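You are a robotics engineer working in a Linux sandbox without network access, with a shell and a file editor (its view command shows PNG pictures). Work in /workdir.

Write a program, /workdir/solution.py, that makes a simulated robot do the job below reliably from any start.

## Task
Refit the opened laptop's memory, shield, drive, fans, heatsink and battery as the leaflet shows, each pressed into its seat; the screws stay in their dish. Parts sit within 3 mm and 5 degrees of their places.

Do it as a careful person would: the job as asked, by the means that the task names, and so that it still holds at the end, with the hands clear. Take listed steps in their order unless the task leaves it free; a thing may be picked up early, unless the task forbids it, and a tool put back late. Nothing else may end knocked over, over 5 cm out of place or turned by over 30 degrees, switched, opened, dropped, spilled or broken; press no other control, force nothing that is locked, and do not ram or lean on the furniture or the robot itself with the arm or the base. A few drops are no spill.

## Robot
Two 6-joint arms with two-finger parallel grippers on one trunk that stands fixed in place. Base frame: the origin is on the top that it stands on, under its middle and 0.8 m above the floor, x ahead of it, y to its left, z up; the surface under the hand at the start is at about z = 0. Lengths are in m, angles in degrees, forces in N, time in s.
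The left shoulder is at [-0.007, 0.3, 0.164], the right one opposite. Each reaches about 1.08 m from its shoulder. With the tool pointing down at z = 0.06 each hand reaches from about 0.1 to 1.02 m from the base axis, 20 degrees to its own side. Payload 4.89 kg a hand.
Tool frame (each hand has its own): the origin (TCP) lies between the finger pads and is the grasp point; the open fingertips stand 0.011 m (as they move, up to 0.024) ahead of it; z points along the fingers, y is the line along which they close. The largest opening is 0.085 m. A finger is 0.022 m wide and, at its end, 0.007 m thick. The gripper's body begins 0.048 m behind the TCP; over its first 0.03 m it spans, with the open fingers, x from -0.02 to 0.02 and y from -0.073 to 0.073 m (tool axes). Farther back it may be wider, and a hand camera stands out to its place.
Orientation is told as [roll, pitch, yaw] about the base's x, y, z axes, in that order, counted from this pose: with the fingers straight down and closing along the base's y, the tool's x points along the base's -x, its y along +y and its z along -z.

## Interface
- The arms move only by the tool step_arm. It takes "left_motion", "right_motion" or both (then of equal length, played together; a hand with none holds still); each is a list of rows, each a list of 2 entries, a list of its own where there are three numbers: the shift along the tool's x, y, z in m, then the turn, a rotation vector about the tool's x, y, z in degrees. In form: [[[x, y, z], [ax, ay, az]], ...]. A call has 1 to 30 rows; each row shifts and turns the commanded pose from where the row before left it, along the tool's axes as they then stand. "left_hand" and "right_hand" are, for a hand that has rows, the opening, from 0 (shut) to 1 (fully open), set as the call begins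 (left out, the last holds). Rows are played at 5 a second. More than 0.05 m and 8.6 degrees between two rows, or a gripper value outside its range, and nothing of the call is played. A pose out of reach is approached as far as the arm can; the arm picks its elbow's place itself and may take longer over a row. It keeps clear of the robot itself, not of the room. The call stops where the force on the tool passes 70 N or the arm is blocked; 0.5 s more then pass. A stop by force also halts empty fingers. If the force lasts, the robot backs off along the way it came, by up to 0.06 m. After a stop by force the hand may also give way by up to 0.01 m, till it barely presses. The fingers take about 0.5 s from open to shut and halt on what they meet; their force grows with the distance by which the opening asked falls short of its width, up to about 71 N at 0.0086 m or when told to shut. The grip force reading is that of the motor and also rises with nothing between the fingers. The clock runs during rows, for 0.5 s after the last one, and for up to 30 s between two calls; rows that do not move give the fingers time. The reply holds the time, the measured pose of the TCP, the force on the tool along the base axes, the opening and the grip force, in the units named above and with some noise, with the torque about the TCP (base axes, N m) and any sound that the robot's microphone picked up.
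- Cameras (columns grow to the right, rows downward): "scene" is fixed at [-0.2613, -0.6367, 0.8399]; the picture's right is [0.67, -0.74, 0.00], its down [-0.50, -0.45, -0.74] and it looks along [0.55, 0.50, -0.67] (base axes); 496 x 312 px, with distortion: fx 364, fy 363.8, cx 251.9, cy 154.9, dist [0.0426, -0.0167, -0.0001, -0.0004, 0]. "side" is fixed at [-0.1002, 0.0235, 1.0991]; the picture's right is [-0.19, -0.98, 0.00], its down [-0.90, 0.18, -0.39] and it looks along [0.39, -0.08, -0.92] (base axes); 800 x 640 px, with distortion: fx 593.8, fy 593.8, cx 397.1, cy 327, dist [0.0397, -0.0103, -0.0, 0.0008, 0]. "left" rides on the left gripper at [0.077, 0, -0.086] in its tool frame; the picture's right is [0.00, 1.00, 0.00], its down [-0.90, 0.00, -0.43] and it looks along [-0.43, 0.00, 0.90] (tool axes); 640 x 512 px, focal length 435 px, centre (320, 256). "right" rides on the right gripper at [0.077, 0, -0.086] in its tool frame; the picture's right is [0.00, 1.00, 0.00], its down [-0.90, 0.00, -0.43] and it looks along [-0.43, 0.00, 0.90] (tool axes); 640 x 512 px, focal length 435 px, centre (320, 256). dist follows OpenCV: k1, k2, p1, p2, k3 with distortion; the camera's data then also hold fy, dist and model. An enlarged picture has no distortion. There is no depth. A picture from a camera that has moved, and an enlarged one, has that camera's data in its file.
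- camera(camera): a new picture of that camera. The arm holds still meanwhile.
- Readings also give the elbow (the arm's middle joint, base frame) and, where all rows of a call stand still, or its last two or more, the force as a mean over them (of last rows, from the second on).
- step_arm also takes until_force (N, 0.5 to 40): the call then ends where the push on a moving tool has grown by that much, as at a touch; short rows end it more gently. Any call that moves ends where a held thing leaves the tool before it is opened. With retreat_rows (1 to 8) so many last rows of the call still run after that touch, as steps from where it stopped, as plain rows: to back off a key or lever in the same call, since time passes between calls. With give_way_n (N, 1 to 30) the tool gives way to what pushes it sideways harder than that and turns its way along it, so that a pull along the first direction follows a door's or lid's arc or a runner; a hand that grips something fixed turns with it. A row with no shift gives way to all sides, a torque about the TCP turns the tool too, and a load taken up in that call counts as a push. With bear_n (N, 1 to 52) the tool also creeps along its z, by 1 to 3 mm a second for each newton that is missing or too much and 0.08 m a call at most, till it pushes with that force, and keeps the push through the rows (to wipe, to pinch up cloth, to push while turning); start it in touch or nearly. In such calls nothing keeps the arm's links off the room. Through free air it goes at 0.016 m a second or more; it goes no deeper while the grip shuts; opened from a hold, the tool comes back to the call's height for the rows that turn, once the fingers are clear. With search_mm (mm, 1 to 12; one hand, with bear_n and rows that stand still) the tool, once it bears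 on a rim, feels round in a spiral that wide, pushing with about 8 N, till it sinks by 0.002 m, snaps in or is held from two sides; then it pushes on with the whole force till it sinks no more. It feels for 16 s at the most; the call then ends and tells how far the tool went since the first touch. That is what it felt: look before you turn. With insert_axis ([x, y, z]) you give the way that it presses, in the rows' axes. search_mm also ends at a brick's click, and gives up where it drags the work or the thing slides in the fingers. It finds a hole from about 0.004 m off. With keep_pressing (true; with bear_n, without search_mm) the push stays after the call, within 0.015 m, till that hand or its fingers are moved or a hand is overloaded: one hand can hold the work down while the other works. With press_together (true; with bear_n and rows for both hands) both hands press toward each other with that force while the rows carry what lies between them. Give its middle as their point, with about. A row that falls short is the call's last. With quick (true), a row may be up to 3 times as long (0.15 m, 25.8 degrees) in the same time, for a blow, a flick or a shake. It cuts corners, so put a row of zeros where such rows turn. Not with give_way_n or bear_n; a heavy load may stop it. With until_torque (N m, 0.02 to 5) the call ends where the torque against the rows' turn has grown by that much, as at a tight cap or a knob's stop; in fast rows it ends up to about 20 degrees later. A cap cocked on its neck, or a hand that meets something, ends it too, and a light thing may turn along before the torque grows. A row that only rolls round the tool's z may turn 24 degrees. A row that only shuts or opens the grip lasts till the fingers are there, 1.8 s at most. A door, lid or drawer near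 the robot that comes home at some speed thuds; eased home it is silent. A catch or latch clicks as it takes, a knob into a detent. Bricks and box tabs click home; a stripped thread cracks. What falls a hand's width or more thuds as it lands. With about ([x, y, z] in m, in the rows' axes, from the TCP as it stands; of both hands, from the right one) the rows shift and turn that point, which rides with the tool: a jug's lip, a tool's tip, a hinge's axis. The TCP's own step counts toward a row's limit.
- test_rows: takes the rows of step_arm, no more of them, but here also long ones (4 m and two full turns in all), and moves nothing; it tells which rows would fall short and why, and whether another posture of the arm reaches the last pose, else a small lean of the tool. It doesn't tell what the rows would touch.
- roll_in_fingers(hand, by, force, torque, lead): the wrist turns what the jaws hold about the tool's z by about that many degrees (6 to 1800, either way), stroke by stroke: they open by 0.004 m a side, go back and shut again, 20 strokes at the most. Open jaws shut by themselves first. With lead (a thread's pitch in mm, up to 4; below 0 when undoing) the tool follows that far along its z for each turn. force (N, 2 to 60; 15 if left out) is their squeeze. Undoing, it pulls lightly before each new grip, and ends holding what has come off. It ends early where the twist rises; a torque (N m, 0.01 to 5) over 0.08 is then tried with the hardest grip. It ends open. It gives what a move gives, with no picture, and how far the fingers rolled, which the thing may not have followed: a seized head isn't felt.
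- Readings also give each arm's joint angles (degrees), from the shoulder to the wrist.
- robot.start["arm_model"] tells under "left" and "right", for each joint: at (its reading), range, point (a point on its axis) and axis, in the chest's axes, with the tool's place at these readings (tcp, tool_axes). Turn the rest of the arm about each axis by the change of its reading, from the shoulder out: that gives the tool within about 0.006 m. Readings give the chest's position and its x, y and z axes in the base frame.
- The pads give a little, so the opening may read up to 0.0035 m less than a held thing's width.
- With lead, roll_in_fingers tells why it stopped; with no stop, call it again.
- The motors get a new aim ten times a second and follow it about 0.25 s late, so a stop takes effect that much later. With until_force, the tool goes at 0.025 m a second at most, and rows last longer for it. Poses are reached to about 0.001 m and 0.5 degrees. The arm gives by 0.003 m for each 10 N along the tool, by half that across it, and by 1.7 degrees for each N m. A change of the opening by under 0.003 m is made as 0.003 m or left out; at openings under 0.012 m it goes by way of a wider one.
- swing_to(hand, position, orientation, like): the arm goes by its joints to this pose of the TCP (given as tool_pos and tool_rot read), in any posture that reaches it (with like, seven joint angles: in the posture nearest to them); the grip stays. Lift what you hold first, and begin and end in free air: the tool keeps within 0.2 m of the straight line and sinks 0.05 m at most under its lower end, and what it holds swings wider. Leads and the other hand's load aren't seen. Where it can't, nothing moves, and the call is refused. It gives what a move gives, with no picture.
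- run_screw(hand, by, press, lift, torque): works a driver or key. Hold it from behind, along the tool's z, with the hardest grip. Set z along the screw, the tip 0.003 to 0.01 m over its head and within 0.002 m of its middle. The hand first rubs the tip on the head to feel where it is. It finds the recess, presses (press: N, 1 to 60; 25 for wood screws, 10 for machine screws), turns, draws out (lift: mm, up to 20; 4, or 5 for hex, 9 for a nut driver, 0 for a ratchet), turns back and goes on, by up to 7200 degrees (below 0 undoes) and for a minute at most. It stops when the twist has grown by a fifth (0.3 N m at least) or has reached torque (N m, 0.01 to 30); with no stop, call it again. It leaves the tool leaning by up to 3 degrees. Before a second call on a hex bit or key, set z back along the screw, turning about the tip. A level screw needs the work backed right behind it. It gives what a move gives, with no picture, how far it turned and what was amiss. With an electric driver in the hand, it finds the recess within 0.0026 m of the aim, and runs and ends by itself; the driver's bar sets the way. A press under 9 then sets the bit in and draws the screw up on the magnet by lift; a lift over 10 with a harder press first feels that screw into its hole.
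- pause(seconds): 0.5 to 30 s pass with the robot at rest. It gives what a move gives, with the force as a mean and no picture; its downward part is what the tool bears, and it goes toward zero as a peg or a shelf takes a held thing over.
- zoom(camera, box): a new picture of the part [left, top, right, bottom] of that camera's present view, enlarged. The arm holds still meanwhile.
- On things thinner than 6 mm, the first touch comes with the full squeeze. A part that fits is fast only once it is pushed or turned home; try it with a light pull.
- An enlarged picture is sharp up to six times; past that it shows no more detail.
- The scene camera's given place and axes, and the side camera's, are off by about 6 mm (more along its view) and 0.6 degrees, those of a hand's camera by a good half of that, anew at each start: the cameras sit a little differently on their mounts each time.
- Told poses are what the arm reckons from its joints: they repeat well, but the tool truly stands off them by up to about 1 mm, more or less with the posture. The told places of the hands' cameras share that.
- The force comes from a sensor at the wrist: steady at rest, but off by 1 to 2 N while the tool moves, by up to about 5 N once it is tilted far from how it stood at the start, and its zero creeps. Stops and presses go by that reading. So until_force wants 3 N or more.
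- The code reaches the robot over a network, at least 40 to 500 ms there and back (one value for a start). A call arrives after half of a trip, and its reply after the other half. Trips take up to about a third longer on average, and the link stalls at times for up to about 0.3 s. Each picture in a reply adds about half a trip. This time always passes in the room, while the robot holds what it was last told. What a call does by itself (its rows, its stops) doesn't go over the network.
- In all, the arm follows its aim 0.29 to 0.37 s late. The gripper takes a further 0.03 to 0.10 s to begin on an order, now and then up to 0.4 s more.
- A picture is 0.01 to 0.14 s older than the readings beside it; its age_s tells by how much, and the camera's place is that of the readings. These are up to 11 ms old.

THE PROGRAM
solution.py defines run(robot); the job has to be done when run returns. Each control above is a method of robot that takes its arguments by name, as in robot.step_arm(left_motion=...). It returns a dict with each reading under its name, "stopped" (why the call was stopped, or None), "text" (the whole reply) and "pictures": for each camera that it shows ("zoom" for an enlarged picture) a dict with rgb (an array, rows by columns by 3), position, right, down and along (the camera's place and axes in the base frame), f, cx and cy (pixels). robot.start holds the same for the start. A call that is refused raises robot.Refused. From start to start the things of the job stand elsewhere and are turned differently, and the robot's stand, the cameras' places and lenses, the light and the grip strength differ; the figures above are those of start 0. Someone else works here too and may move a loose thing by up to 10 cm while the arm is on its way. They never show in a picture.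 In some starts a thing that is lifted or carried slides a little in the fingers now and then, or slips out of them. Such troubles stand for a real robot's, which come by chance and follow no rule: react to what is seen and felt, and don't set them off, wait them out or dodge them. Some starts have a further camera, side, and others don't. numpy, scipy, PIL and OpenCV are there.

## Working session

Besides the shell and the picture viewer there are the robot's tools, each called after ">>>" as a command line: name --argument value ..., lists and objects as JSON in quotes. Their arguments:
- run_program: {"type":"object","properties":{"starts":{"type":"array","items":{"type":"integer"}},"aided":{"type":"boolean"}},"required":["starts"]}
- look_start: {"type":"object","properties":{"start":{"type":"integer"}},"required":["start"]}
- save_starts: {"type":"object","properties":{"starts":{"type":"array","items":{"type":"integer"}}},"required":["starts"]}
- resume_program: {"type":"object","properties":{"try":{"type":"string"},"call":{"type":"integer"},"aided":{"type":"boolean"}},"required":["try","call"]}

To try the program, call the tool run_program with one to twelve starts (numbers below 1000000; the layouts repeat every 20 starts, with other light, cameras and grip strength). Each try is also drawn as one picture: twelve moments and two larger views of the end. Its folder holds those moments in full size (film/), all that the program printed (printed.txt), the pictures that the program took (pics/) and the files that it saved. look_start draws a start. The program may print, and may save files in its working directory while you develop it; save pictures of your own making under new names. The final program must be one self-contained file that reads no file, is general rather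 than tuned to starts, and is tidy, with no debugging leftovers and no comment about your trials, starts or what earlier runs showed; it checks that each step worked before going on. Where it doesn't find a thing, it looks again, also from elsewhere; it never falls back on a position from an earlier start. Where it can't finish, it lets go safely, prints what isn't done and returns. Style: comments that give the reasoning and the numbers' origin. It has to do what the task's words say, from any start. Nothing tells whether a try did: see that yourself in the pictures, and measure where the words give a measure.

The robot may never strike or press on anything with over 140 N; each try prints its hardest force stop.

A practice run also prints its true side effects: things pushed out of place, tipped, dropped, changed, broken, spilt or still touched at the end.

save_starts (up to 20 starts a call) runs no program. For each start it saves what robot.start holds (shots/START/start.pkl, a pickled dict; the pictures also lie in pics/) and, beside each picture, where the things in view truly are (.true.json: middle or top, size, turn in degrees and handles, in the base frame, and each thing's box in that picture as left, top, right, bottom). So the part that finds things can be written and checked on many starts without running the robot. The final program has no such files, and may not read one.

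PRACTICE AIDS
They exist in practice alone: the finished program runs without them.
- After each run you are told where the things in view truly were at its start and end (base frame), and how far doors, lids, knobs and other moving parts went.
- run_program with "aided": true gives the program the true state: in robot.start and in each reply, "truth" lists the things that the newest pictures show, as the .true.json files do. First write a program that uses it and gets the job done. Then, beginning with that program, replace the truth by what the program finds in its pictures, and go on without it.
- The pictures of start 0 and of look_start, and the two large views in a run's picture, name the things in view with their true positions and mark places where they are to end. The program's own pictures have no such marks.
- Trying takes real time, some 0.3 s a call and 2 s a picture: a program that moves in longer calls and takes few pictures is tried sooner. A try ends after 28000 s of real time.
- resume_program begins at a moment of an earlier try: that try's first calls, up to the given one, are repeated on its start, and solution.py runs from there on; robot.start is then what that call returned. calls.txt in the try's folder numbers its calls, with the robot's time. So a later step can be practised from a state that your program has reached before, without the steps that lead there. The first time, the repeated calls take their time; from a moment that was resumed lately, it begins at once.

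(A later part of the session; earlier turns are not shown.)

```bash
cd /workdir; sed -n '/def loose/,$p' src_bak_2100/e_job.py; cat hs.py ev.py; for d in runs/094_*; do echo $d; grep -h "CYCLE\|FAST" $d/log.txt | cut -c12-230; done
```

```text
    def loose(self):
        """How many parts in the laptop are not fast: the newest, less one for each snap and plus one for each pop."""
        sounds = self.link.sounds[self.hushed:]
        return 1 - sounds.count('snap') + sounds.count('pop')

    def press(self, part, spot, forces):
        """Pushes harder and harder until something snaps; gives how high over its seat the spot stood at first."""
        before, force = self.loose(), 0
        self.touch(part, spot)
        proud = self.height() - carry(self.laptop @ part.seat, spot)[2]
        for harder in forces:
            if self.loose() < before:
                break
            force = harder
            self.arm.push(force)
        # Eased off by steps: an arm that springs back all at once drags the part out of its seat again.
        for step in [step for step in (25, 10, 2) if step < force]:
            self.arm.push(step)
        self.arm.shift(UP * 0.03, 0.005)
        return proud

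    def press_beside(self, part, forces, allowed):
        """A pop does not tell which part came loose, so they are pressed in turn until no more than allowed are."""
        for other in part.beside:
            if self.loose() > allowed and 'pop' in self.link.sounds[self.hushed:]:
                self.places[other] = self.laptop @ self.seated[other]
                self.press(other, other.middle, forces)

    def fasten(self, part, force):
        """Presses the part in, and again those beside it that it levers out; gives whether all of them are fast."""
        for end in part.ends:
            if self.loose() > 0:
                self.press(part, end, [force])
        for effort in range(1, 4):
            heard = len(self.link.sounds)
            self.press_beside(part, PUSHES[:effort], 1)
            if self.loose() > 0:
                proud = self.press(part, part.middle, PUSHES)
                self.press_beside(part, PUSHES[:effort], 0)
            if self.loose() <= 0:
                return True
            if len(self.link.sounds) == heard and (effort == 3 or proud > PROUD or not part.beside):
                return proud < PROUD  # all is down and takes the full push in silence: a snap went unheard
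        return False

    def refit(self, part):
        """Looks, does what the part's place calls for, and looks again, until it is fast in its seat."""
        fast, forces, slides = False, [], 0
        for _ in range(20):
            try:
                views, offset = self.inspect(part)
                miss = part.miss(offset)
                if (fast or self.loose() <= 0) and miss < 0.003:
                    self.seated[part], self.hushed = part.seat @ offset, len(self.link.sounds)
                    return
                fast = False
                if miss < 0.002 and forces:
                    fast = self.fasten(part, forces.pop(0))
                elif miss < 0.012 and part.slides and slides < 3:
                    forces, slides = [20], slides + 1
                    self.slide(part)
                else:
                    arm, hold = self.plan_carry(part, self.places[part])
                    if hold is None:
                        raise Trouble(f'neither hand reaches both the {part.name} and its seat')
                    if arm is self.arm:
                        forces, slides = [20], 0
                        self.place(part, self.pick(part, hold, views))
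            except Trouble as trouble:
                print(f'{part.name}: {trouble}')
                self.recover(part)
        raise Trouble(f'the {part.name} is not seated')

    def begin(self):
        for arm in self.arms:
            arm.draw_back()
        self.arms[1].park()
        self.find_laptop()


def run(robot):
    job = Job(robot)
    job.begin()
    for part in PARTS:
        job.refit(part)
import sys,glob,re
for r in sys.argv[1:]:
  for d in sorted(glob.glob('/workdir/runs/%03d_start*'%int(r)),key=lambda d:int(d.split('start')[1])):
    L=open(d+'/log.txt').read().split('\n'); cur=None; rows=[]; last=''; lap=''
    for l in L:
        m=re.match(r'\s*(\d+)\s+[\d.]+ +(.*)',l)
        if not m: continue
        n,t=int(m[1]),m[2]
        if t.startswith('offset heatsink'): last=re.search(r'\((.*?)\)',t)[1]
        if t.startswith('>> place heatsink'): cur=[d[14:17]+'_'+d.split('start')[1]]; rows.append(cur); last=''; first=True
        if cur is None: continue
        if t.startswith('INSPECT heatsink') and first:
            first=False
            if last:
                a=[float(x) for x in last.replace('|','').split()]; b=[float(x) for x in re.search(r'\((.*?)\)',t)[1].replace('|','').split()]
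                cur.append('%d %s aim %.1f %.1f yaw%.2f r%.1f p%.1f-> %.1f %.1f z%.1f r%.1f p%.1f yaw%.2f:'%(n,t.split()[2][0],a[0],a[1],a[5],a[3],a[4],*b))
        if t.startswith('PRESSED') and len(cur)>1 and len(cur)<8:
            p=t.split(); z=re.findall(r'(\w+):([\d.]+)',t); hard=max([(int(f),float(h)) for f,h in z if f!='t'] or [(0,0)])
            cur.append(('%s %s>%.1f'%({'-161':'R','165':'L','5':'M'}[p[2]],p[4][:-1],float(p[4])+hard[1]-float(z[0][1]) if hard[0] else 0) if p[1]=='heatsink' else p[1][:2])+''.join(w[0].upper() for w in re.findall("snap|pop",t)).replace('S','*').replace('P','!'))
        if t.startswith('==== SEATED heatsink'): cur.append('OK'); cur=None
    for c in rows:
        if len(c)>1: print(' '.join(c))
# ev.py RUN : per part, where it was dropped and what it took
import sys,glob,re
for d in sorted(glob.glob('/workdir/runs/%03d_start*'%int(sys.argv[1])),key=lambda d:int(d.split('start')[1])):
    try: L=open(d+'/log.txt').read().split('\n')
    except FileNotFoundError: print(d,'no log'); continue
    out=[];cur=[];n0=0
    for l in L:
        m=re.match(r'\s*(\d+)\s+[\d.]+ (.*)',l)
        if not m: continue
        n,t=int(m[1]),m[2]
        if t.startswith('>> pick'):
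            g=re.search(r'grip (\d) at \((\S+) (\S+) (\S+) \| (\S+) (\S+)',t); cur.append('g%s'%g[1]+('(%.0f,%.0f,%.0f t%.0f)'%(*map(float,g.groups()[1:4]),(float(g[5])**2+float(g[6])**2)**.5) if 'DROP' in cur[-3:] else ''))
        elif t.startswith('#### DROP'): cur.append('DROP')
        elif t.startswith('>> slide'): cur.append('s')
        elif t.startswith('>> nudge'): cur.append('N')
        elif t.startswith('PRESSED'): cur.append('p')
        elif t.startswith('==== SEATED') or t.endswith('is not seated'):
            name=re.search('memory|drive|shield|brown|black|heatsink|battery',t)[0]
            s=' '.join(cur).replace('g0 DROP !between ','D ').replace(' !','!').replace('p p','pp').replace('p p','pp').replace('p p','pp')
            out.append('  %s %s [%d-%d] %s'%(name,'ok' if 'SEATED' in t else 'FAIL',n0,n,s[:int(sys.argv[2]) if sys.argv[2:] else 230])); cur=[]; n0=n
        elif t.startswith('!!!!'):
            cur.append('!'+next((k for k in('between','room','nowhere','laptop is not','was taken','where it was','short','arrive','reaches','under','shifting') if k in t),t[-30:]).replace('laptop is not','laptop').replace('where it was','moved').replace('was taken','held'))
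    print(d[-11:]); print('\n'.join(out)); 
    if cur: print('  ...',' '.join(cur)[:200])
runs/094_start0
CYCLE full  [y-0.53 Lx1.2 z3.2 Rx-1.0 z0.4 p-0.3] L t2.9 d(-1.3 3) F-0>(0 -0 -0)  [y-0.57 Lx1.1 z3.1 Rx-0.9 z0.5 p-0.3] L t3.1 d(-0.7 3) F0>(-0 -0 -1)  [y-0.54 Lx1.1 z3.0 Rx-0.9 z0.6 p-0.2] L t3.2 d(-1.2 3) F-0>(-0 0 -1
CYCLE low ps [y0.21 Lx-0.0 z0.8 Rx-0.8 z4.9 p0.1] R t5.9 d(0.1 -3) F2>(-1 1 1)  [y0.18 Lx-0.8 z3.2 Rx-0.7 z4.9 p-0.2] R t5.9 d(-0.0 -3) F1>(1 1 1)  [y0.17 Lx-0.9 z3.3 Rx-0.7 z5.1 p-0.4] R t6.2 d(-0.0 -3) F1>(0 1 0)  [y0
CYCLE low  [y0.24 Lx-0.6 z3.2 Rx-1.3 z4.8 p-0.9] R t6.1 d(0.6 -3) F1>(-1 0 1)  [y0.29 Lx-0.5 z3.1 Rx-1.3 z4.8 p-0.9] R t5.9 d(0.6 -3) F1>(-0 1 1)  [y0.15 Lx0.4 z1.1 Rx-1.5 z4.7 p-0.8] R t6.0 d(1.3 -3) F1>(-0 2 0)  [y0.1
CYCLE low  [y0.49 Lx-0.2 z0.9 Rx0.0 z5.1 p0.1] R t6.0 d(-1.2 -3) F1>(-0 1 0)  [y0.45 Lx-0.9 z2.9 Rx0.2 z5.0 p-0.2] R t6.0 d(-1.4 -3) F1>(-0 1 1)  [y0.37 Lx-0.1 z1.1 Rx0.0 z5.0 p-0.1] R t6.3 d(-1.2 -3) F1>(0 1 1)  [y0.39
CYCLE low p [y0.96 Lx-0.6 z0.8 Rx-0.8 z5.1 p-0.1] R t6.1 d(0.1 -3) F1>(-1 0 1)  [y0.94 Lx-0.5 z0.8 Rx-0.9 z5.1 p0.0] R t6.2 d(0.2 -3) F1>(-0 1 -0)  [y0.88 Lx-0.4 z0.9 Rx-0.9 z5.0 p0.0] R t6.2 d(0.2 -3) F1>(-1 1 0)  [y0.
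FAST False s
runs/094_start1
CYCLE full  [y-0.14 Lx1.7 z4.6 Rx-1.0 z0.3 p-0.5] L t4.2 d(-1.8 3) F1>(-0 -1 1)  [y-0.12 Lx1.6 z4.5 Rx-1.1 z0.5 p-0.4] L t3.8 d(-1.7 3) F2>(-0 -1 1)  [y-0.09 Lx1.7 z4.4 Rx-1.2 z0.5 p-0.5] L t3.9 d(-1.8 -3) F2>(0 0 1)  [
CYCLE low pps [y-0.29 Lx-0.6 z2.9 Rx-0.0 z10.8 p-0.7] R t12.6 d(-0.7 3) F0>(-0 -0 -0)  [y-0.37 Lx-0.3 z3.0 Rx-0.0 z10.6 p-0.7] R t12.3 d(-0.7 3) F1>(-1 0 -0)  [y-0.33 Lx-0.5 z2.5 Rx0.1 z10.8 p-0.8] R t12.1 d(-1.3 3) F1>
CYCLE fans sp
CYCLE low  [y0.25 Lx-0.2 z2.5 Rx0.2 z5.3 p0.1] R t6.6 d(-1.4 -3) F0>(-1 1 -0)  [y0.18 Lx-0.2 z2.8 Rx0.2 z5.0 p0.1] R t6.5 d(-1.4 -3) F0>(-1 1 -0)  [y0.17 Lx-0.1 z2.3 Rx0.3 z5.1 p-0.1] R t6.6 d(-1.5 -3) F0>(-1 0 -0)  [y0
CYCLE fans s
CYCLE low  [y0.54 Lx-0.5 z1.6 Rx-1.7 z5.2 p-0.5] R t5.8 d(1.5 -3) F0>(-1 0 -0)  [y0.12 Lx-0.4 z2.9 Rx-0.7 z4.7 p-0.7] R t6.2 d(0.0 -3) F1>(-0 0 -0)  [y0.14 Lx-0.5 z3.0 Rx-0.8 z4.9 p-0.7] R t6.0 d(0.1 -3) F0>(-1 1 -0)  [
CYCLE low p [y0.31 Lx0.7 z1.0 Rx-0.3 z5.1 p0.3] R t6.9 d(-0.4 -3) F0>(-1 1 -1)  [y0.29 Lx0.6 z1.2 Rx-0.3 z5.2 p0.2] R t6.7 d(-0.4 -3) F0>(-1 0 -0)  [y0.31 Lx0.7 z1.2 Rx-0.4 z5.2 p0.3] R t6.7 d(-0.3 -3) F1>(-1 0 0)  [y0.
FAST False s
runs/094_start12
CYCLE full  [y-0.83 Lx3.3 z3.9 Rx-2.1 z4.2 p-0.9] R t5.5 d(1.9 3) F1>(-0 0 0)  [y-0.82 Lx3.3 z3.8 Rx-2.1 z4.3 p-0.8] R t5.7 d(1.9 3) F1>(-1 0 0)  [y-0.72 Lx3.2 z3.5 Rx-2.1 z4.3 p-0.5] R t5.4 d(1.9 3) F1>(-1 1 -0)  [y-1.
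CYCLE low  [y-0.17 Lx-0.0 z2.0 Rx-0.0 z-0.1 p0.3] L t0.9 d(0.4 3) F3>(-1 -0 0)  [y0.29 Lx0.2 z1.8 Rx-0.1 z-0.2 p0.4] loose 1
CYCLE low psps [y-0.09 Lx0.1 z1.8 Rx-0.7 z-0.0 p0.3] loose 1
CYCLE low  [y0.73 Lx-0.3 z1.3 Rx-0.4 z4.7 p0.3] R t5.9 d(-0.3 -3) F2>(-1 0 1)  [y0.73 Lx-0.2 z1.1 Rx-0.3 z4.5 p0.3] R t5.4 d(-0.4 -3) F1>(-1 1 0)  [y0.60 Lx-0.3 z1.4 Rx-0.2 z4.4 p0.0] R t5.7 d(-0.5 -3) F1>(-1 -1 1)  [y0
CYCLE low p [y0.11 Lx0.5 z1.9 Rx-0.2 z0.0 p0.1] loose 2
FAST False sspspspsp
runs/094_start14
CYCLE full  [y0.52 Lx-4.2 z2.2 Rx0.3 z5.3 p0.1] R t6.0 d(-1.5 -3) F1>(0 1 1)  [y0.47 Lx-4.3 z2.4 Rx0.3 z5.4 p-0.1] R t6.3 d(-1.5 -3) F1>(1 0 0)  [y0.52 Lx-4.2 z2.0 Rx0.4 z5.4 p0.3] R t6.1 d(-1.6 -3) F1>(1 0 -0)  [y0.48 
CYCLE low  [y-0.04 Lx0.4 z1.4 Rx-0.4 z0.6 p-0.0] loose 1
CYCLE low pps [y0.89 Lx-0.2 z1.0 Rx-0.4 z5.0 p0.2] R t5.8 d(-0.3 -3) F1>(0 0 0)  [y0.91 Lx-0.2 z0.8 Rx-0.4 z5.2 p0.1] R t5.9 d(-0.3 -3) F1>(0 -0 0)  [y0.91 Lx-0.2 z0.8 Rx-0.4 z5.2 p0.1] R t6.0 d(-0.3 -3) F2>(-0 0 0)  [y
CYCLE fans s
CYCLE low  [y-0.27 Lx0.1 z1.2 Rx-0.1 z0.4 p0.3] loose 1
FAST True s
runs/094_start18
CYCLE full  [y-0.44 Lx1.3 z3.8 Rx-0.8 z0.4 p-0.1] L t3.9 d(-1.4 3) F2>(0 -0 1)  [y-0.45 Lx1.3 z3.6 Rx-0.7 z0.4 p-0.1] L t3.9 d(-1.4 3) F1>(0 1 1)  [y-0.47 Lx1.1 z3.6 Rx-0.7 z0.5 p-0.3] L t3.8 d(-1.2 3) F1>(-0 -0 2)  [y-
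CYCLE low  [y0.31 Lx-0.2 z3.2 Rx-0.8 z4.7 p-0.6] R t6.5 d(0.1 -3) F2>(0 0 1)  [y0.15 Lx-0.1 z3.5 Rx-1.0 z4.7 p-1.0] R t6.2 d(0.3 -3) F2>(-0 -0 2)  [y0.14 Lx-0.2 z3.7 Rx-1.0 z4.6 p-1.1] R t6.4 d(0.3 -3) F1>(-1 0 1)  [y0.
CYCLE low ps [y0.26 Lx-0.3 z2.9 Rx-0.7 z4.7 p-0.6] R t6.4 d(0.0 -3) F2>(0 0 0)  [y0.15 Lx-0.3 z3.3 Rx-0.9 z5.0 p-0.9] R t6.5 d(0.2 -3) F2>(0 0 1)  [y-0.01 Lx-0.2 z3.6 Rx-1.0 z4.5 p-1.3] R t6.1 d(0.3 -3) F2>(0 0 1)  [y-0
CYCLE low p [y0.46 Lx0.6 z0.9 Rx0.1 z5.1 p0.4] R t7.2 d(-1.3 -3) F2>(1 -0 1)  [y0.44 Lx0.7 z0.8 Rx-0.1 z5.3 p0.6] R t6.6 d(-0.6 -3) F2>(0 0 2)  [y0.26 Lx0.1 z3.0 Rx-0.0 z5.1 p-0.6] R t6.7 d(-0.7 -3) F2>(1 -0 1)  [y0.39 
CYCLE fans s
CYCLE low ps [y0.18 Lx-0.5 z3.1 Rx-0.8 z4.3 p-0.9] R t5.5 d(0.1 -3) F1>(-0 0 0)  [y-0.04 Lx0.4 z1.6 Rx-1.0 z4.2 p-0.9] R t5.9 d(0.3 -3) F1>(-1 0 0)  [y-0.13 Lx0.2 z2.0 Rx-1.1 z4.2 p-0.9] R t5.7 d(0.4 3) F1>(-1 -0 0)  [y
FAST False 
runs/094_start3
CYCLE full ps [y0.48 Lx-0.0 z1.6 Rx0.9 z4.8 p1.1] R t5.3 d(-2.1 -3) F2>(0 0 1)  [y0.12 Lx0.5 z0.9 Rx0.5 z4.7 p0.8] R t5.8 d(-1.7 -3) F2>(0 -0 0)  [y-0.05 Lx0.3 z1.6 Rx0.0 z0.5 p0.1] loose 1
CYCLE low p [y0.80 Lx-0.6 z1.0 Rx-1.0 z5.3 p-0.1] R t6.3 d(0.3 -3) F2>(-0 0 1)  [y0.76 Lx-0.6 z1.0 Rx-1.0 z5.2 p0.1] R t6.4 d(0.3 -3) F1>(0 -0 0)  [y0.77 Lx-0.6 z0.7 Rx-0.9 z5.5 p0.2] R t6.0 d(0.2 -3) F1>(0 0 0)  [y0.54
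CYCLE fans s
CYCLE low p [y-0.19 Lx-0.1 z1.5 Rx-0.3 z0.6 p-0.0] loose 2
CYCLE fans s
CYCLE low pp [y0.82 Lx0.2 z1.3 Rx-0.5 z5.0 p-0.1] R t6.5 d(-0.2 -3) F2>(-0 0 1)  [y0.38 Lx0.1 z1.4 Rx-0.4 z5.3 p-0.6] R t6.2 d(-0.3 -3) F1>(-0 -0 2)  [y0.29 Lx0.1 z1.4 Rx-0.5 z5.1 p-0.7] R t6.1 d(-0.2 -3) F2>(-0 -1 1)  
FAST True ssspsps
runs/094_start7
CYCLE full  [y-0.52 Lx0.7 z3.8 Rx-0.9 z0.8 p-0.5] L t2.8 d(-0.3 3) F0>(-0 -0 -0)  [y-0.58 Lx0.8 z3.7 Rx-0.8 z0.5 p-0.3] L t2.8 d(-0.4 3) F-0>(0 -0 -1)  [y-0.58 Lx1.0 z3.6 Rx-0.9 z0.6 p-0.3] L t2.7 d(-0.6 3) F0>(0 -1 -0)
CYCLE low ps [y0.72 Lx-0.5 z1.4 Rx-1.6 z4.9 p0.2] R t7.0 d(1.4 -3) F1>(1 0 1)  [y0.71 Lx-0.5 z1.2 Rx-1.5 z5.1 p0.1] R t6.7 d(1.3 -3) F1>(-0 0 1)  [y0.64 Lx-0.6 z1.3 Rx-1.5 z5.2 p-0.2] R t6.4 d(1.3 -3) F1>(0 -0 -0)  [y0.
CYCLE low p [y1.11 Lx-0.4 z1.2 Rx-0.6 z5.0 p-0.2] R t6.9 d(-0.1 -3) F1>(-0 1 1)  [y1.12 Lx-0.6 z1.1 Rx-0.5 z5.3 p-0.2] R t6.4 d(-0.2 -3) F1>(-1 1 1)  [y1.08 Lx-0.6 z1.4 Rx-0.5 z5.0 p-0.0] R t6.9 d(-0.2 -3) F2>(-0 0 1)  
CYCLE fans s
CYCLE low p [y0.51 Lx0.5 z1.1 Rx-0.1 z5.4 p-0.2] R t6.5 d(-0.6 -3) F2>(0 0 2)  [y0.49 Lx0.6 z1.2 Rx-0.0 z5.2 p-0.0] R t6.5 d(-0.7 -3) F1>(0 0 1)  [y0.52 Lx0.4 z1.3 Rx0.1 z5.2 p-0.2] R t6.4 d(-1.3 -3) F2>(0 0 1)  [y0.46 
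CYCLE fans s
CYCLE low p [y0.38 Lx-0.2 z1.2 Rx-0.4 z5.1 p0.1] R t6.7 d(-0.3 -3) F2>(0 -0 1)  [y0.34 Lx-0.9 z3.2 Rx-0.3 z5.1 p-0.1] R t6.8 d(-0.4 -3) F1>(0 1 1)  [y0.42 Lx-0.9 z2.7 Rx-0.2 z5.0 p-0.0] R t6.7 d(-0.5 -3) F2>(0 0 1)  [y0
FAST False s
runs/094_start9
CYCLE full  [y0.02 Lx1.1 z4.7 Rx-1.4 z4.7 p-1.4] R t5.8 d(0.7 -3) F2>(0 -1 1)  [y0.02 Lx1.2 z4.7 Rx-1.4 z4.6 p-1.3] L t5.2 d(-1.3 -3) F0>(0 -0 0)  [y-0.01 Lx1.1 z4.7 Rx-1.3 z4.7 p-1.4] R t6.0 d(0.6 -3) F1>(1 -1 -0)  [y0
CYCLE low  [y-0.49 Lx-0.9 z3.2 Rx0.2 z0.8 p-0.1] L t3.0 d(1.8 3) F0>(0 -0 -1)  [y-0.57 Lx-0.9 z3.1 Rx0.2 z0.6 p-0.2] L t3.0 d(1.8 3) F0>(1 -0 0)  [y-0.59 Lx-1.0 z3.1 Rx0.1 z0.8 p-0.4] L t2.8 d(1.9 3) F0>(1 -0 -0)  [y-0.
CYCLE low pps [y-0.16 Lx-0.2 z1.5 Rx0.5 z0.8 p0.1] loose 2
CYCLE fans ps
CYCLE low s [y0.27 Lx0.3 z1.3 Rx-1.0 z5.1 p-0.6] R t6.2 d(0.3 -3) F1>(2 -1 1)  [y0.20 Lx0.3 z1.4 Rx-1.0 z4.9 p-0.5] R t6.1 d(0.3 -3) F1>(1 -1 -0)  [y0.26 Lx0.1 z1.2 Rx-1.0 z5.4 p-0.7] R t6.5 d(0.3 -3) F1>(2 -1 0)  [y0.1
CYCLE low p [y0.06 Lx-0.7 z1.3 Rx-0.2 z5.0 p-0.6] R t6.3 d(-0.5 -3) F1>(2 -1 1)  [y-0.10 Lx-0.9 z1.4 Rx-0.2 z5.2 p-0.8] R t6.0 d(-0.5 -3) F0>(1 -1 1)  [y-0.15 Lx-0.8 z1.6 Rx-0.2 z5.0 p-0.7] R t6.2 d(-0.5 3) F1>(2 -2 -0)
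FAST False s
```

```bash
cd /workdir; python3 hs.py 83 2>/dev/null | cut -c1-200; ls runs | tail -60 | tr '\n' ' '
```

```text
083_20 325 l aim -6.0 0.4 yaw0.12 r-2.2 p-0.2-> -0.3 -0.4 z5.3 r-0.5 p-1.9 yaw0.24: R 2.9>2.5 L 5.2>4.6 M 6.7>5.9
083_20 423 l aim -6.1 0.2 yaw-0.12 r-2.7 p-0.3-> -0.1 -0.6 z1.9 r0.6 p-0.2 yaw-0.11: R 1.3>-0.1 L 4.5>1.4 M 4.2>0.4* OK
083_21 519 l aim -6.2 0.3 yaw0.05 r-2.7 p-0.1-> -0.3 -0.3 z5.2 r-0.4 p-2.0 yaw0.09: R 3.4>2.5 L 5.8>4.7 M 7.1>3.7
083_21 601 l aim -5.8 0.9 yaw0.16 r-2.7 p0.2-> 0.1 0.2 z1.1 r0.2 p0.4 yaw-0.31: R 1.7>-0.1 L 1.8>0.2 M 2.0>0.7* OK
083_22 393 l aim -5.9 0.6 yaw0.07 r-2.3 p-0.3-> 0.2 -0.6 z4.5 r-0.1 p0.3 yaw0.02: R 4.7>2.8 L 1.3>-0.5 M 1.7>-0.3* OK
083_23 333 l aim -6.0 1.0 yaw0.03 r-2.3 p0.2-> -0.0 -0.5 z1.9 r0.5 p-0.2 yaw-0.08: R 1.3>0.0 L 3.2>2.1! br* M 2.3>0.1* OK
083_25 317 l aim -6.2 0.7 yaw0.17 r-2.2 p0.3-> 0.4 -0.8 z4.6 r-0.5 p-1.1 yaw-0.02: R 5.0>2.6 L 3.2>2.8!* M 2.5>1.0* OK
083_26 347 l aim -6.7 0.6 yaw0.14 r-2.4 p-0.3-> 0.1 -0.6 z2.1 r0.6 p0.1 yaw-0.15: R 0.8>-0.8 L 3.7>0.7 M 3.7>-0.3* OK
083_27 304 l aim -5.7 0.4 yaw-0.13 r-2.5 p0.0-> -1.1 0.1 z4.0 r-0.4 p-0.2 yaw0.85:
083_27 342 l aim -5.7 0.6 yaw0.09 r-2.8 p-0.3-> 0.1 -0.9 z4.5 r-0.0 p0.8 yaw0.08: R 5.2>2.3!* L 2.1>0.6! br* M 1.8>0.7*!* OK
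083_28 1023 l aim -6.0 -0.1 yaw0.06 r-2.5 p-0.2-> -0.1 0.1 z5.1 r-0.4 p-2.2 yaw0.08: R 2.9>2.5 L 4.8>0.9 M 4.3>3.8
083_28 1112 l aim -6.7 0.8 yaw0.04 r-2.5 p0.0-> 1.0 -0.7 z3.2 r-0.5 p0.9 yaw0.62:
083_28 1162 l aim -6.4 0.7 yaw-0.11 r-2.8 p0.0-> 0.6 -1.3 z4.0 r-0.3 p0.4 yaw0.09: R 5.0>2.7 L 1.6>0.8 M 3.7>3.1
083_28 1258 l aim -5.5 0.5 yaw-0.10 r-2.7 p0.2-> -0.2 -0.9 z3.6 r-0.2 p-1.0 yaw0.02: R 5.9>3.4 L 3.2>2.3 M 2.0>1.1
083_28 1353 l aim -6.7 0.7 yaw-0.02 r-2.4 p-0.4-> 0.2 -0.6 z2.0 r0.7 p-0.6 yaw-0.35: R 1.4>0.1 L 3.0>2.4 M 2.3>1.2!*!
083_30 319 l aim -5.9 0.7 yaw-0.21 r-2.5 p-0.1-> -0.1 -0.6 z2.0 r0.6 p-0.2 yaw-0.14: R 1.3>0.0 L 3.9>1.3! br* M 3.8>2.9! br* bl
083_30 472 l aim -6.3 0.5 yaw0.00 r-2.5 p-0.1-> -0.5 -0.0 z4.7 r-0.1 p-0.1 yaw0.34: R 5.9>2.2! L 1.5>0.4 br* M 3.7>2.9 br bl OK
083_32 314 l aim -6.2 0.8 yaw-0.14 r-2.3 p-0.2-> 0.1 -0.7 z4.2 r-0.5 p-0.5 yaw-0.06: R 5.3>3.0 L 2.7>0.9 M 4.0>2.5
083_32 381 l aim -5.9 0.6 yaw0.13 r-2.5 p0.5-> 0.4 -1.0 z5.0 r-0.4 p-0.2 yaw-0.09: R 4.1>2.4!* L 2.2>1.1 M 2.0>0.5 br bl
083_32 466 l aim -6.3 1.2 yaw0.07 r-2.7 p-0.3-> 0.0 -0.1 z1.5 r0.2 p0.6 yaw-0.07: R 2.1>0.2 L 2.0>0.7 M 2.2>0.8 br bl
083_32 574 l aim -5.7 0.2 yaw0.01 r-2.6 p-0.5-> 0.7 -0.1 z3.1 r-0.7 p0.9 yaw-0.24: R 6.1>5.1!* L 1.8>0.1 M 1.7>0.5* OK
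083_33 329 l aim -5.5 0.9 yaw-0.01 r-2.4 p0.1-> -0.0 -0.6 z2.2 r0.7 p-0.0 yaw-0.11: R 1.2>-0.2 L 3.6>0.7! br* M 2.0>1.1 br bl
083_33 516 l aim -5.8 0.6 yaw-0.01 r-2.2 p0.3-> 0.2 0.3 z1.2 r0.2 p0.5 yaw-0.22: R 1.8>-0.2!*! L 1.4>-0.4 br* M 1.6>0.0* OK
078_start6 079_start6 080_start6 081_start6 082_start6 083_start20 083_start21 083_start22 083_start23 083_start25 083_start26 083_start27 083_start28 083_start30 083_start32 083_start33 083_start38 084_start21 085_start21 086_start21 087_start38 088_start21 089_start0 089_start1 089_start12 089_start14 089_start18 089_start2 089_start3 089_start4 089_start5 089_start6 089_start7 089_start9 090_start0 090_start1 090_start12 090_start14 090_start18 090_start3 090_start7 090_start9 091_start9 092_start0 092_start1 092_start12 092_start14 092_start18 092_start3 092_start7 092_start9 093_start9 094_start0 094_start1 094_start12 094_start14 094_start18 094_start3 094_start7 094_start9 
```

```bash
cd /workdir; cat src/b_draw0.py; grep -n -A22 "^HEATSINK" src/b_draw1.py | cut -c1-200; cat sv.py; cat zs.txt; grep -n "INSPECT heatsink" runs/094_start0/log.txt | head -12; grep -n "CYCLE" runs/094_start0/log.txt | cut -c1-60
```

```text
# ---------------------------------------------------------------- drawings of the things

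BRIGHT, DARK, EITHER = 1, -1, 0  # the inside of an edge against what lies outside it


def line(corners, z, tone=EITHER, wall=0., inset=0.):
    """Edge samples (mm) along corners that run anticlockwise round the inside; wall is the drop outside."""
    corners = np.c_[corners, np.full(len(corners), z)]
    rows = []
    for a, b in zip(corners, corners[1:]):
        length = np.linalg.norm(b - a)
        way = (b - a) / length
        outward = np.cross(way, UP)
        count = max(1, round((length - 2) / 1.5) + 1)
        for s in np.linspace(1, length - 1, count):  # 1.5 mm apart, and clear of the blurred corners
            rows.append([*(a + s * way - inset * outward), *outward, tone, wall])
    return rows


def box(x0, x1, y0, y1, z, tone=EITHER, wall=0.):
    return line([(x0, y0), (x1, y0), (x1, y1), (x0, y1), (x0, y0)], z, tone, wall)


def ring(x, y, r, z, tone=EITHER):
    angles = np.linspace(0, 2 * np.pi, max(12, round(4 * r)), endpoint=False)
    return [[x + r * c, y + r * s, z, c, s, 0, tone, 0] for c, s in zip(np.cos(angles), np.sin(angles))]


def fan(corners):
    """A fan's dark housing, the paler top plate just inside that, and the hub."""
    return [line(corners, 0, DARK, 6), line(corners, 0, BRIGHT, inset=0.9), ring(0, 0, 13.1, -0.5, BRIGHT)]


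class Drawing:
    """The edges by which a thing is known, and the outline of what it covers."""

    def __init__(self, edges, outline=None):
        rows = np.concatenate(edges)
        self.points, self.normals = rows[:, :3] * MM, rows[:, 3:6]
        self.tones, self.walls = rows[:, 6], rows[:, 7] * MM
        self.size = np.linalg.norm(self.points, axis=1).max()
        flat = cv2.convexHull(np.float32(rows[:, :2]))[:, 0] if outline is None else np.array(outline)
        self.outline = np.c_[flat, np.zeros(len(flat))] * MM


63:HEATSINK = Drawing([
64-    # pipes and fins
65-    line([(-33.7, 164.1), (-40.6, 158.8), (-45.8, 151.4), (-48.5, 142), (-48.8, 109.8), (-46.4, 101.5), (-41.7, 94.1),
66-          (-9.4, 67.6)], -0.6, DARK, 1.5),
67-    line([(1, 72), (-35.1, 101.4), (-39, 109.7), (-38.8, 139.2)], -0.6, DARK, 1.5),
68-    line([(-52.7, -70), (-52, -140.2), (-47.7, -151.8), (-40.6, -160.3), (-32.6, -165.2)], -0.7, DARK, 1.5),
69-    line([(-32.7, -145.6), (-35.3, -139.3), (-36.4, -74.4), (-34.8, -69.9)], -0.4, DARK, 1.5),
70-    line([(-30.8, 151.6), (49, 153)], -0.3, DARK, 5), line([(56.3, 152.6), (56.5, 170.6)], 0.2, DARK),
71-    line([(55.2, -168), (55.2, -155)], 0.3, DARK),
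72-    # the pipes' flat tops, which still show inside the dark laptop
73-    line([(8.5, 69.2), (10.2, -14.9), (8.8, -21.3), (4.6, -26.9), (-42.8, -55.2), (-48.7, -61.6), (-51.6, -70),
74-          (-51, -136.9), (-49, -146.8), (-41.7, -157.9), (-29.8, -165.6)], -0.6, BRIGHT),
75-    line([(-46.1, -85.5), (-46.3, -70.5), (-43.7, -63.5), (-38.9, -58.9), (7.7, -31), (13.2, -24.5), (15.8, -16.4),
76-          (14.3, 69.2)], -0.4, BRIGHT),
77-    line([(-12.5, -49), (-35.3, -62), (-40.7, -67.4), (-42.6, -74.7), (-42.3, -85.5)], -0.5, BRIGHT),
78-    line([(-28.6, -150.4), (-34.2, -144.7), (-36.5, -137.1), (-37.5, -73.3), (-34.8, -67.5), (-9.9, -53.1)],
79-         -0.4, BRIGHT),
80-    line([(50.4, -162.9), (-23.1, -161.4)], -0.9, BRIGHT), line([(50.4, -154.3), (-23.1, -152.9)], -0.8, BRIGHT),
81-    line([(50.8, 171.7), (-22, 167.2)], 0.3, BRIGHT),
82-    # plates and spring arms
83-    line([(-7.3, 64.7), (-10.4, 55.5), (-8.7, 2)], -2.3, DARK, 0.5),
84-    line([(-4.2, -10.5), (-35, -11.7), (-35.2, -25.4)], -2.6, DARK, 0.5),
85-    line([(-42.6, -35.2), (-56.6, -35.5), (-55.9, -67.5)], -2.2, DARK, 0.5),
# show views of a run with their fits:  sv.py run n1 n2 ... [-c crop] [-k scale]
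import sys,pickle,glob,cv2,numpy as np
import dv
from dv import *
def load(run):
    r=str(run).split('_'); d=glob.glob('/workdir/runs/%03d_start%s'%(int(r[0]),r[1] if r[1:] else '*'))[0]; return pickle.load(open(d+'/shots.pkl','rb'))
def view_of(s,mount=None):
    p=dict(s['cam']); p['rgb']=cv2.imdecode(s['jpg'],1)
    return View(p,s['mount'] if mount is None else mount,s['hand'],s['width'])
if __name__=='__main__':
    a=sys.argv[1:]; raw='-r' in a; crop='-c' in a; k=2
    if '-k' in a: k=float(a[a.index('-k')+1]); del a[a.index('-k'):a.index('-k')+2]
    a=[x for x in a if x[0]!='-']; S=load(a[0]); ims=[]
    for n in map(int,a[1:]):
        s=S[n]; v=view_of(s); im=cv2.resize(np.uint8(255*(cv2.imdecode(s['jpg'],1)/255)**0.75),None,fx=k,fy=k,interpolation=cv2.INTER_CUBIC)[...,::-1].copy()
        if not raw:
            for f in s['fits']:
                im=overlay(v,getattr(dv,f['name']),f['pose'],k,[(getattr(dv,d),T) for d,T in f['covers']],im)
        ims.append(im)
    mont(ims,'v/a.png',min(len(ims),2 if len(ims)<5 else 3),None,a[1:])
from PIL import Image
H = BY['heatsink']; job.grip = H.grips[0]
def shots(tag, ends=(0.16, -0.16), cams=('scene', 'side')):
    for cam in cams:
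        p = DEV.setdefault(cam, None) or robot.camera(camera=cam)['pictures'][cam]; DEV[cam] = p
        for e in ends:
            R = np.stack([p['right'], p['down'], p['along']]); q = R @ (carry(job.laptop, (-0.03, e, 0.02)) - p['position'])
            u, v = p['cx'] + p['f'] * q[0] / q[2], p['cy'] + p['f'] * q[1] / q[2]; r = p['f'] * 0.075 / q[2]
            z = robot.zoom(camera=cam, box=[int(u - r), int(v - r * .75), int(u + r), int(v + r * .75)])['pictures']['zoom']['rgb']
            Image.fromarray(z).save('z_%s_%s_%s.png' % (tag, cam, 'LR'[e < 0]))
    log(tag, job.link.sounds, arm.read('contact_force'), arm.read('torque'))
103:155  329.1  INSPECT heatsink left (82.81 480.56 4.11 | -0.74 -0.36 -0.14)
136:188  392.9  INSPECT heatsink left (0.09 -0.53 1.70 | 0.50 -0.31 -0.37)
148:203  424.8  INSPECT heatsink left (0.08 -0.57 1.69 | 0.46 -0.26 -0.35)
160:216  453.5  INSPECT heatsink left (0.08 -0.54 1.71 | 0.42 -0.20 -0.36)
172:231  485.3  INSPECT heatsink left (0.09 -0.57 1.68 | 0.46 -0.13 -0.37)
192:249  527.2  INSPECT heatsink left (-0.40 0.21 2.88 | -0.73 0.09 -0.13)
204:277  606.1  INSPECT heatsink left (-0.73 0.18 4.00 | -0.30 -0.24 0.03)
216:304  683.5  INSPECT heatsink left (-0.77 0.17 4.08 | -0.30 -0.38 0.04)
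228:331  761.2  INSPECT heatsink left (-0.45 0.08 2.99 | -0.74 -0.14 -0.13)
247:349  801.9  INSPECT heatsink left (-0.90 0.24 3.74 | -0.27 -0.87 -0.12)
259:376  879.6  INSPECT heatsink left (-0.89 0.29 3.69 | -0.30 -0.85 -0.14)
271:403  957.6  INSPECT heatsink left (-0.56 0.15 2.68 | -0.63 -0.79 -0.32)
174:231  485.3 CYCLE full  [y-0.53 Lx1.2 z3.2 Rx-1.0 z0.4 p-
230:331  761.2 CYCLE low ps [y0.21 Lx-0.0 z0.8 Rx-0.8 z4.9 p
285:430 1037.2 CYCLE low  [y0.24 Lx-0.6 z3.2 Rx-1.3 z4.8 p-0
340:541 1328.8 CYCLE low  [y0.49 Lx-0.2 z0.9 Rx0.0 z5.1 p0.1
396:648 1610.7 CYCLE low p [y0.96 Lx-0.6 z0.8 Rx-0.8 z5.1 p-
```

```bash
cd /workdir; sed -n 85,106p src/b_draw1.py | cut -c1-200; sed -n 38,62p src/b_draw1.py | cut -c1-200; sed -n 176,196p runs/094_start0/log.txt | cut -c1-220; python3 sv.py 94_0 247 249 -r -k 1.5
```

```text
    line([(-42.6, -35.2), (-56.6, -35.5), (-55.9, -67.5)], -2.2, DARK, 0.5),
    line([(-14.9, -76.8), (-3.6, -61.9), (8.2, -53.8)], -1.6, DARK, 0.5),
    line([(12.9, -54), (13.3, -61.7), (29, -61.6), (29.6, -12.9), (21.8, -12.8)], -2.3, DARK, 0.5),
    line([(21.9, 0), (40.8, 0.6), (40.8, 47.4), (19.9, 46.5)], -2.3, DARK, 0.5),
    line([(19.7, 64.2), (19.2, 73.9), (2.8, 72.5)], -2.3, DARK, 0.5),
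    # label, black pads, copper ring
    box(-48.6, -38.3, -137.6, -86.3, 0.7, BRIGHT), box(-6.5, -1.5, -17.5, -10.7, -1.9, DARK),
    box(-42.8, -37.5, 139.1, 145, 0, DARK), ring(27.6, 23.4, 3.5, -1, BRIGHT),
], outline=[(57, 176), (-34, 176), (-49, 145), (-49, 103), (-10, 66), (-11, -10), (-35, -11), (-57, -35), (-53, -145),
            (-33, -178), (57, -178), (57, -146), (-35, -143), (-35, -72), (-19, -82), (12, -58), (30, -62), (30, 0),
            (41, 0), (41, 47), (20, 74), (1, 73), (-38, 106), (-38, 148), (57, 151)])

BATTERY = Drawing([  # body, label, plug
    box(-31, 31, -142, 142, 0, DARK, 6), box(-15.3, 15.1, -130.3, -93.5, 0, BRIGHT),
    box(-57.3, -52.9, 54.8, 70.8, -2.7, BRIGHT),
    # In the hand its ends are out of sight: the lead's white wire and the marks between the cells stand in for them.
    line([(-52, 61.5), (-42, 60.9), (-32, 58.7)], -1.8, BRIGHT), line([(-32, 60.9), (-42, 63.1), (-52, 63.7)], -1.8, BRIGHT),
    *(line([(x, y + side * 0.55), (x - side * 6, y + side * 0.55)], 0, DARK)
      for y in (-71, 71) for side in (-1, 1) for x in (side * 3 - 27.5, side * 3 + 27.5)),
], outline=[(31, 142), (-31, 142), (-31, 71), (-58, 71), (-58, 53), (-31, 53), (-31, -142), (31, -142)])


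    line([(-90.2, -155.8), (-91.6, -115.2), (-93.7, -38.1), (-98.1, -37.1), (-97.8, 33.2)], 9.9, BRIGHT),
], outline=[(-127, -181), (127, -181), (127, 181), (-127, 181)])

MEMORY = Drawing([  # board, label, chip, contacts
    line([(-15, -33.8), (15, -33.8), (15, 33.8), (-15, 33.8)], 0, EITHER, 0.8), box(-3.6, 7.6, -14, 27, 0.9, BRIGHT),
    box(-3.9, 8.2, -29.7, -18, 0.8, DARK), box(-15, -12, -32.6, 32.6, 0, BRIGHT)])

DRIVE = Drawing([  # board, sticker, contacts, gilt notch
    box(-10.9, 10.9, -40, 40, 0, EITHER, 0.8), box(3.1, 8.5, -37.2, -31.9, 0, BRIGHT),
    line([(-9.5, 37.6), (10, 37.6)], 0, BRIGHT), line([(4, -40), (2.9, -37), (0, -35.8), (-2.9, -37), (-4, -40)], 0, BRIGHT)])

SHIELD = Drawing([  # can, printed mark
    box(-20.9, 20.9, -37, 37, 0, EITHER, 4), box(-20.8, 20.8, -36.9, 36.9, 0),
    line([(2, -8.7), (8, -9.7), (7.9, -5.4), (2.8, -4.2), (2, -8.7)], 0, DARK)])

BROWN_FAN = Drawing(fan([
    (32.9, 32.9), (-49.5, 31.2), (-50.2, 2.6), (-48.4, -9.2), (-43.7, -18.9), (-37.3, -26.7), (-28, -33),
    (-18.2, -36.2), (-7, -37.4), (4.3, -36.2), (14.8, -32.3), (23.7, -26.2), (29.7, -18.7), (33.2, -10.3),
    (34.1, -2.3), (32.7, 6.3), (29.6, 12.4)]))

BLACK_FAN = Drawing(fan([
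    (31, -17.6), (33.9, -12.4), (35.1, -4.4), (34.7, 4.2), (32.5, 13.5), (26.8, 24.4), (19.8, 30.8), (7.7, 35.6),
    (-4.5, 37.8), (-16.5, 36.8), (-28, 33.3), (-37.7, 26.7), (-45.1, 17.8), (-49.8, 7.8), (-51.2, -1.2),
    (-50.1, -10.9), (-50.4, -32), (32, -34.1)]))

235  499.8     left {'until_force': 3.5} tip [ 217.26 -387.36   20.19] [0.1, -0.1, 90.7] F [-0.3, 0.1, -0.4] w 0.0232 0.1 
237  504.0     left {'until_force': 3.5} tip [ 217.06 -387.36   12.69] [0.1, -0.1, 90.2] F [-0.3, 0.5, 0.8] w 0.0232 0.0 
238  505.8     left {'left_hand': 0.118} tip [ 216.6  -387.56   12.74] [0.0, -0.1, 90.2] F [-2.3, -1.0, 2.1] w 0.016 41.4 ['heard: pop']
239  508.6     left {} tip [ 211.54 -385.7    22.06] [-0.1, 2.6, 89.9] F [2.7, 1.9, -1.9] w 0.016 42.0 ['heard: snap']
241  510.4   locate HEATSINK [241] (259.48 -300.32 21.14 | -2.38 -0.13 0.20) 0.59 moved (-0.95 -0.21 -0.23 | 0.29 -0.51 -0.11)
241  510.4   locate LAPTOP [241] (297.89 -299.21 0.00 | 0.04 0.03 0.14) 0.94 moved (-0.94 -0.20 0.03 | 0.02 -0.07 0.00)
241  510.4  offset heatsink (-0.72 0.50 7.01 | -2.42 -0.16 -0.00) held (86.11 -43.97 -21.48 | 0.09 -0.88 -90.49) True
243  515.1     left {'left_hand': 0.224} tip [ 216.47 -386.86   18.93] [0.1, 1.8, 90.6] F [-0.3, 0.3, -0.5] w 0.0193 0.0 
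249  527.2   locate HEATSINK [247, 249] (260.74 -300.41 17.30 | -0.70 0.25 0.08) 0.58 moved (0.54 0.40 3.17 | -0.70 0.25 -0.13)
249  527.2   locate HEATSINK [247, 249] (260.74 -300.41 17.30 | -0.70 0.25 0.08) 0.58 moved (0.54 0.40 2.30 | -0.70 0.25 -0.13)
249  527.2   locate HEATSINK [247, 249] (260.32 -303.91 5.44 | 0.10 1.65 0.14) 0.29 moved (0.10 -3.10 0.44 | 0.11 1.65 -0.07)
249  527.2   locate HEATSINK [247, 249] (260.50 -300.35 17.98 | -0.47 0.13 0.20) 0.54 moved (0.31 0.18 6.99 | 1.80 0.13 -0.01)
249  527.2   locate HEATSINK [247, 249] (261.06 -302.08 13.90 | 2.43 -0.21 -0.27) 0.36 moved (0.86 -1.17 2.95 | 0.16 -0.23 -0.47)
249  527.2   locate HEATSINK [247, 249] (260.74 -300.41 17.29 | -0.71 0.19 0.08) 0.58 moved (1.31 0.40 6.17 | -0.71 7.25 -0.08)
249  527.2   locate HEATSINK [247, 249] (260.74 -300.40 17.31 | -0.70 0.30 0.07) 0.58 moved (-0.24 0.40 6.33 | -0.69 -6.76 -0.18)
249  527.2   locate LAPTOP [247, 249] (298.81 -299.02 0.24 | 0.02 0.10 0.14) 0.95 moved (0.92 0.19 0.23 | -0.02 0.07 0.01)
249  527.2  INSPECT heatsink left (-0.40 0.21 2.88 | -0.73 0.09 -0.13)
249  527.2    TRUE heatsink [0.261, -0.3, 0.015] -90.0 1 [0.009, 0.021]
260  565.1     right {'until_force': 3.5} tip [ 268.28 -461.32   25.27] [0.0, 8.2, 0.3] F [-0.6, 0.9, 0.2] w 0.0 53.7 
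262  568.7     right {'until_force': 3.5} tip [ 268.22 -461.62   22.07] [0.0, 8.1, 0.3] F [-0.3, 0.6, 1.8] w 0.0 53.7 ['stopped in row 7 (righ the force on the tool changed b']
277  606.1   locate HEATSINK [275, 277] (260.55 -300.44 18.35 | -0.29 -0.17 0.23) 0.59 moved (-0.20 -0.03 1.06 | -0.29 -0.17 0.15)
```

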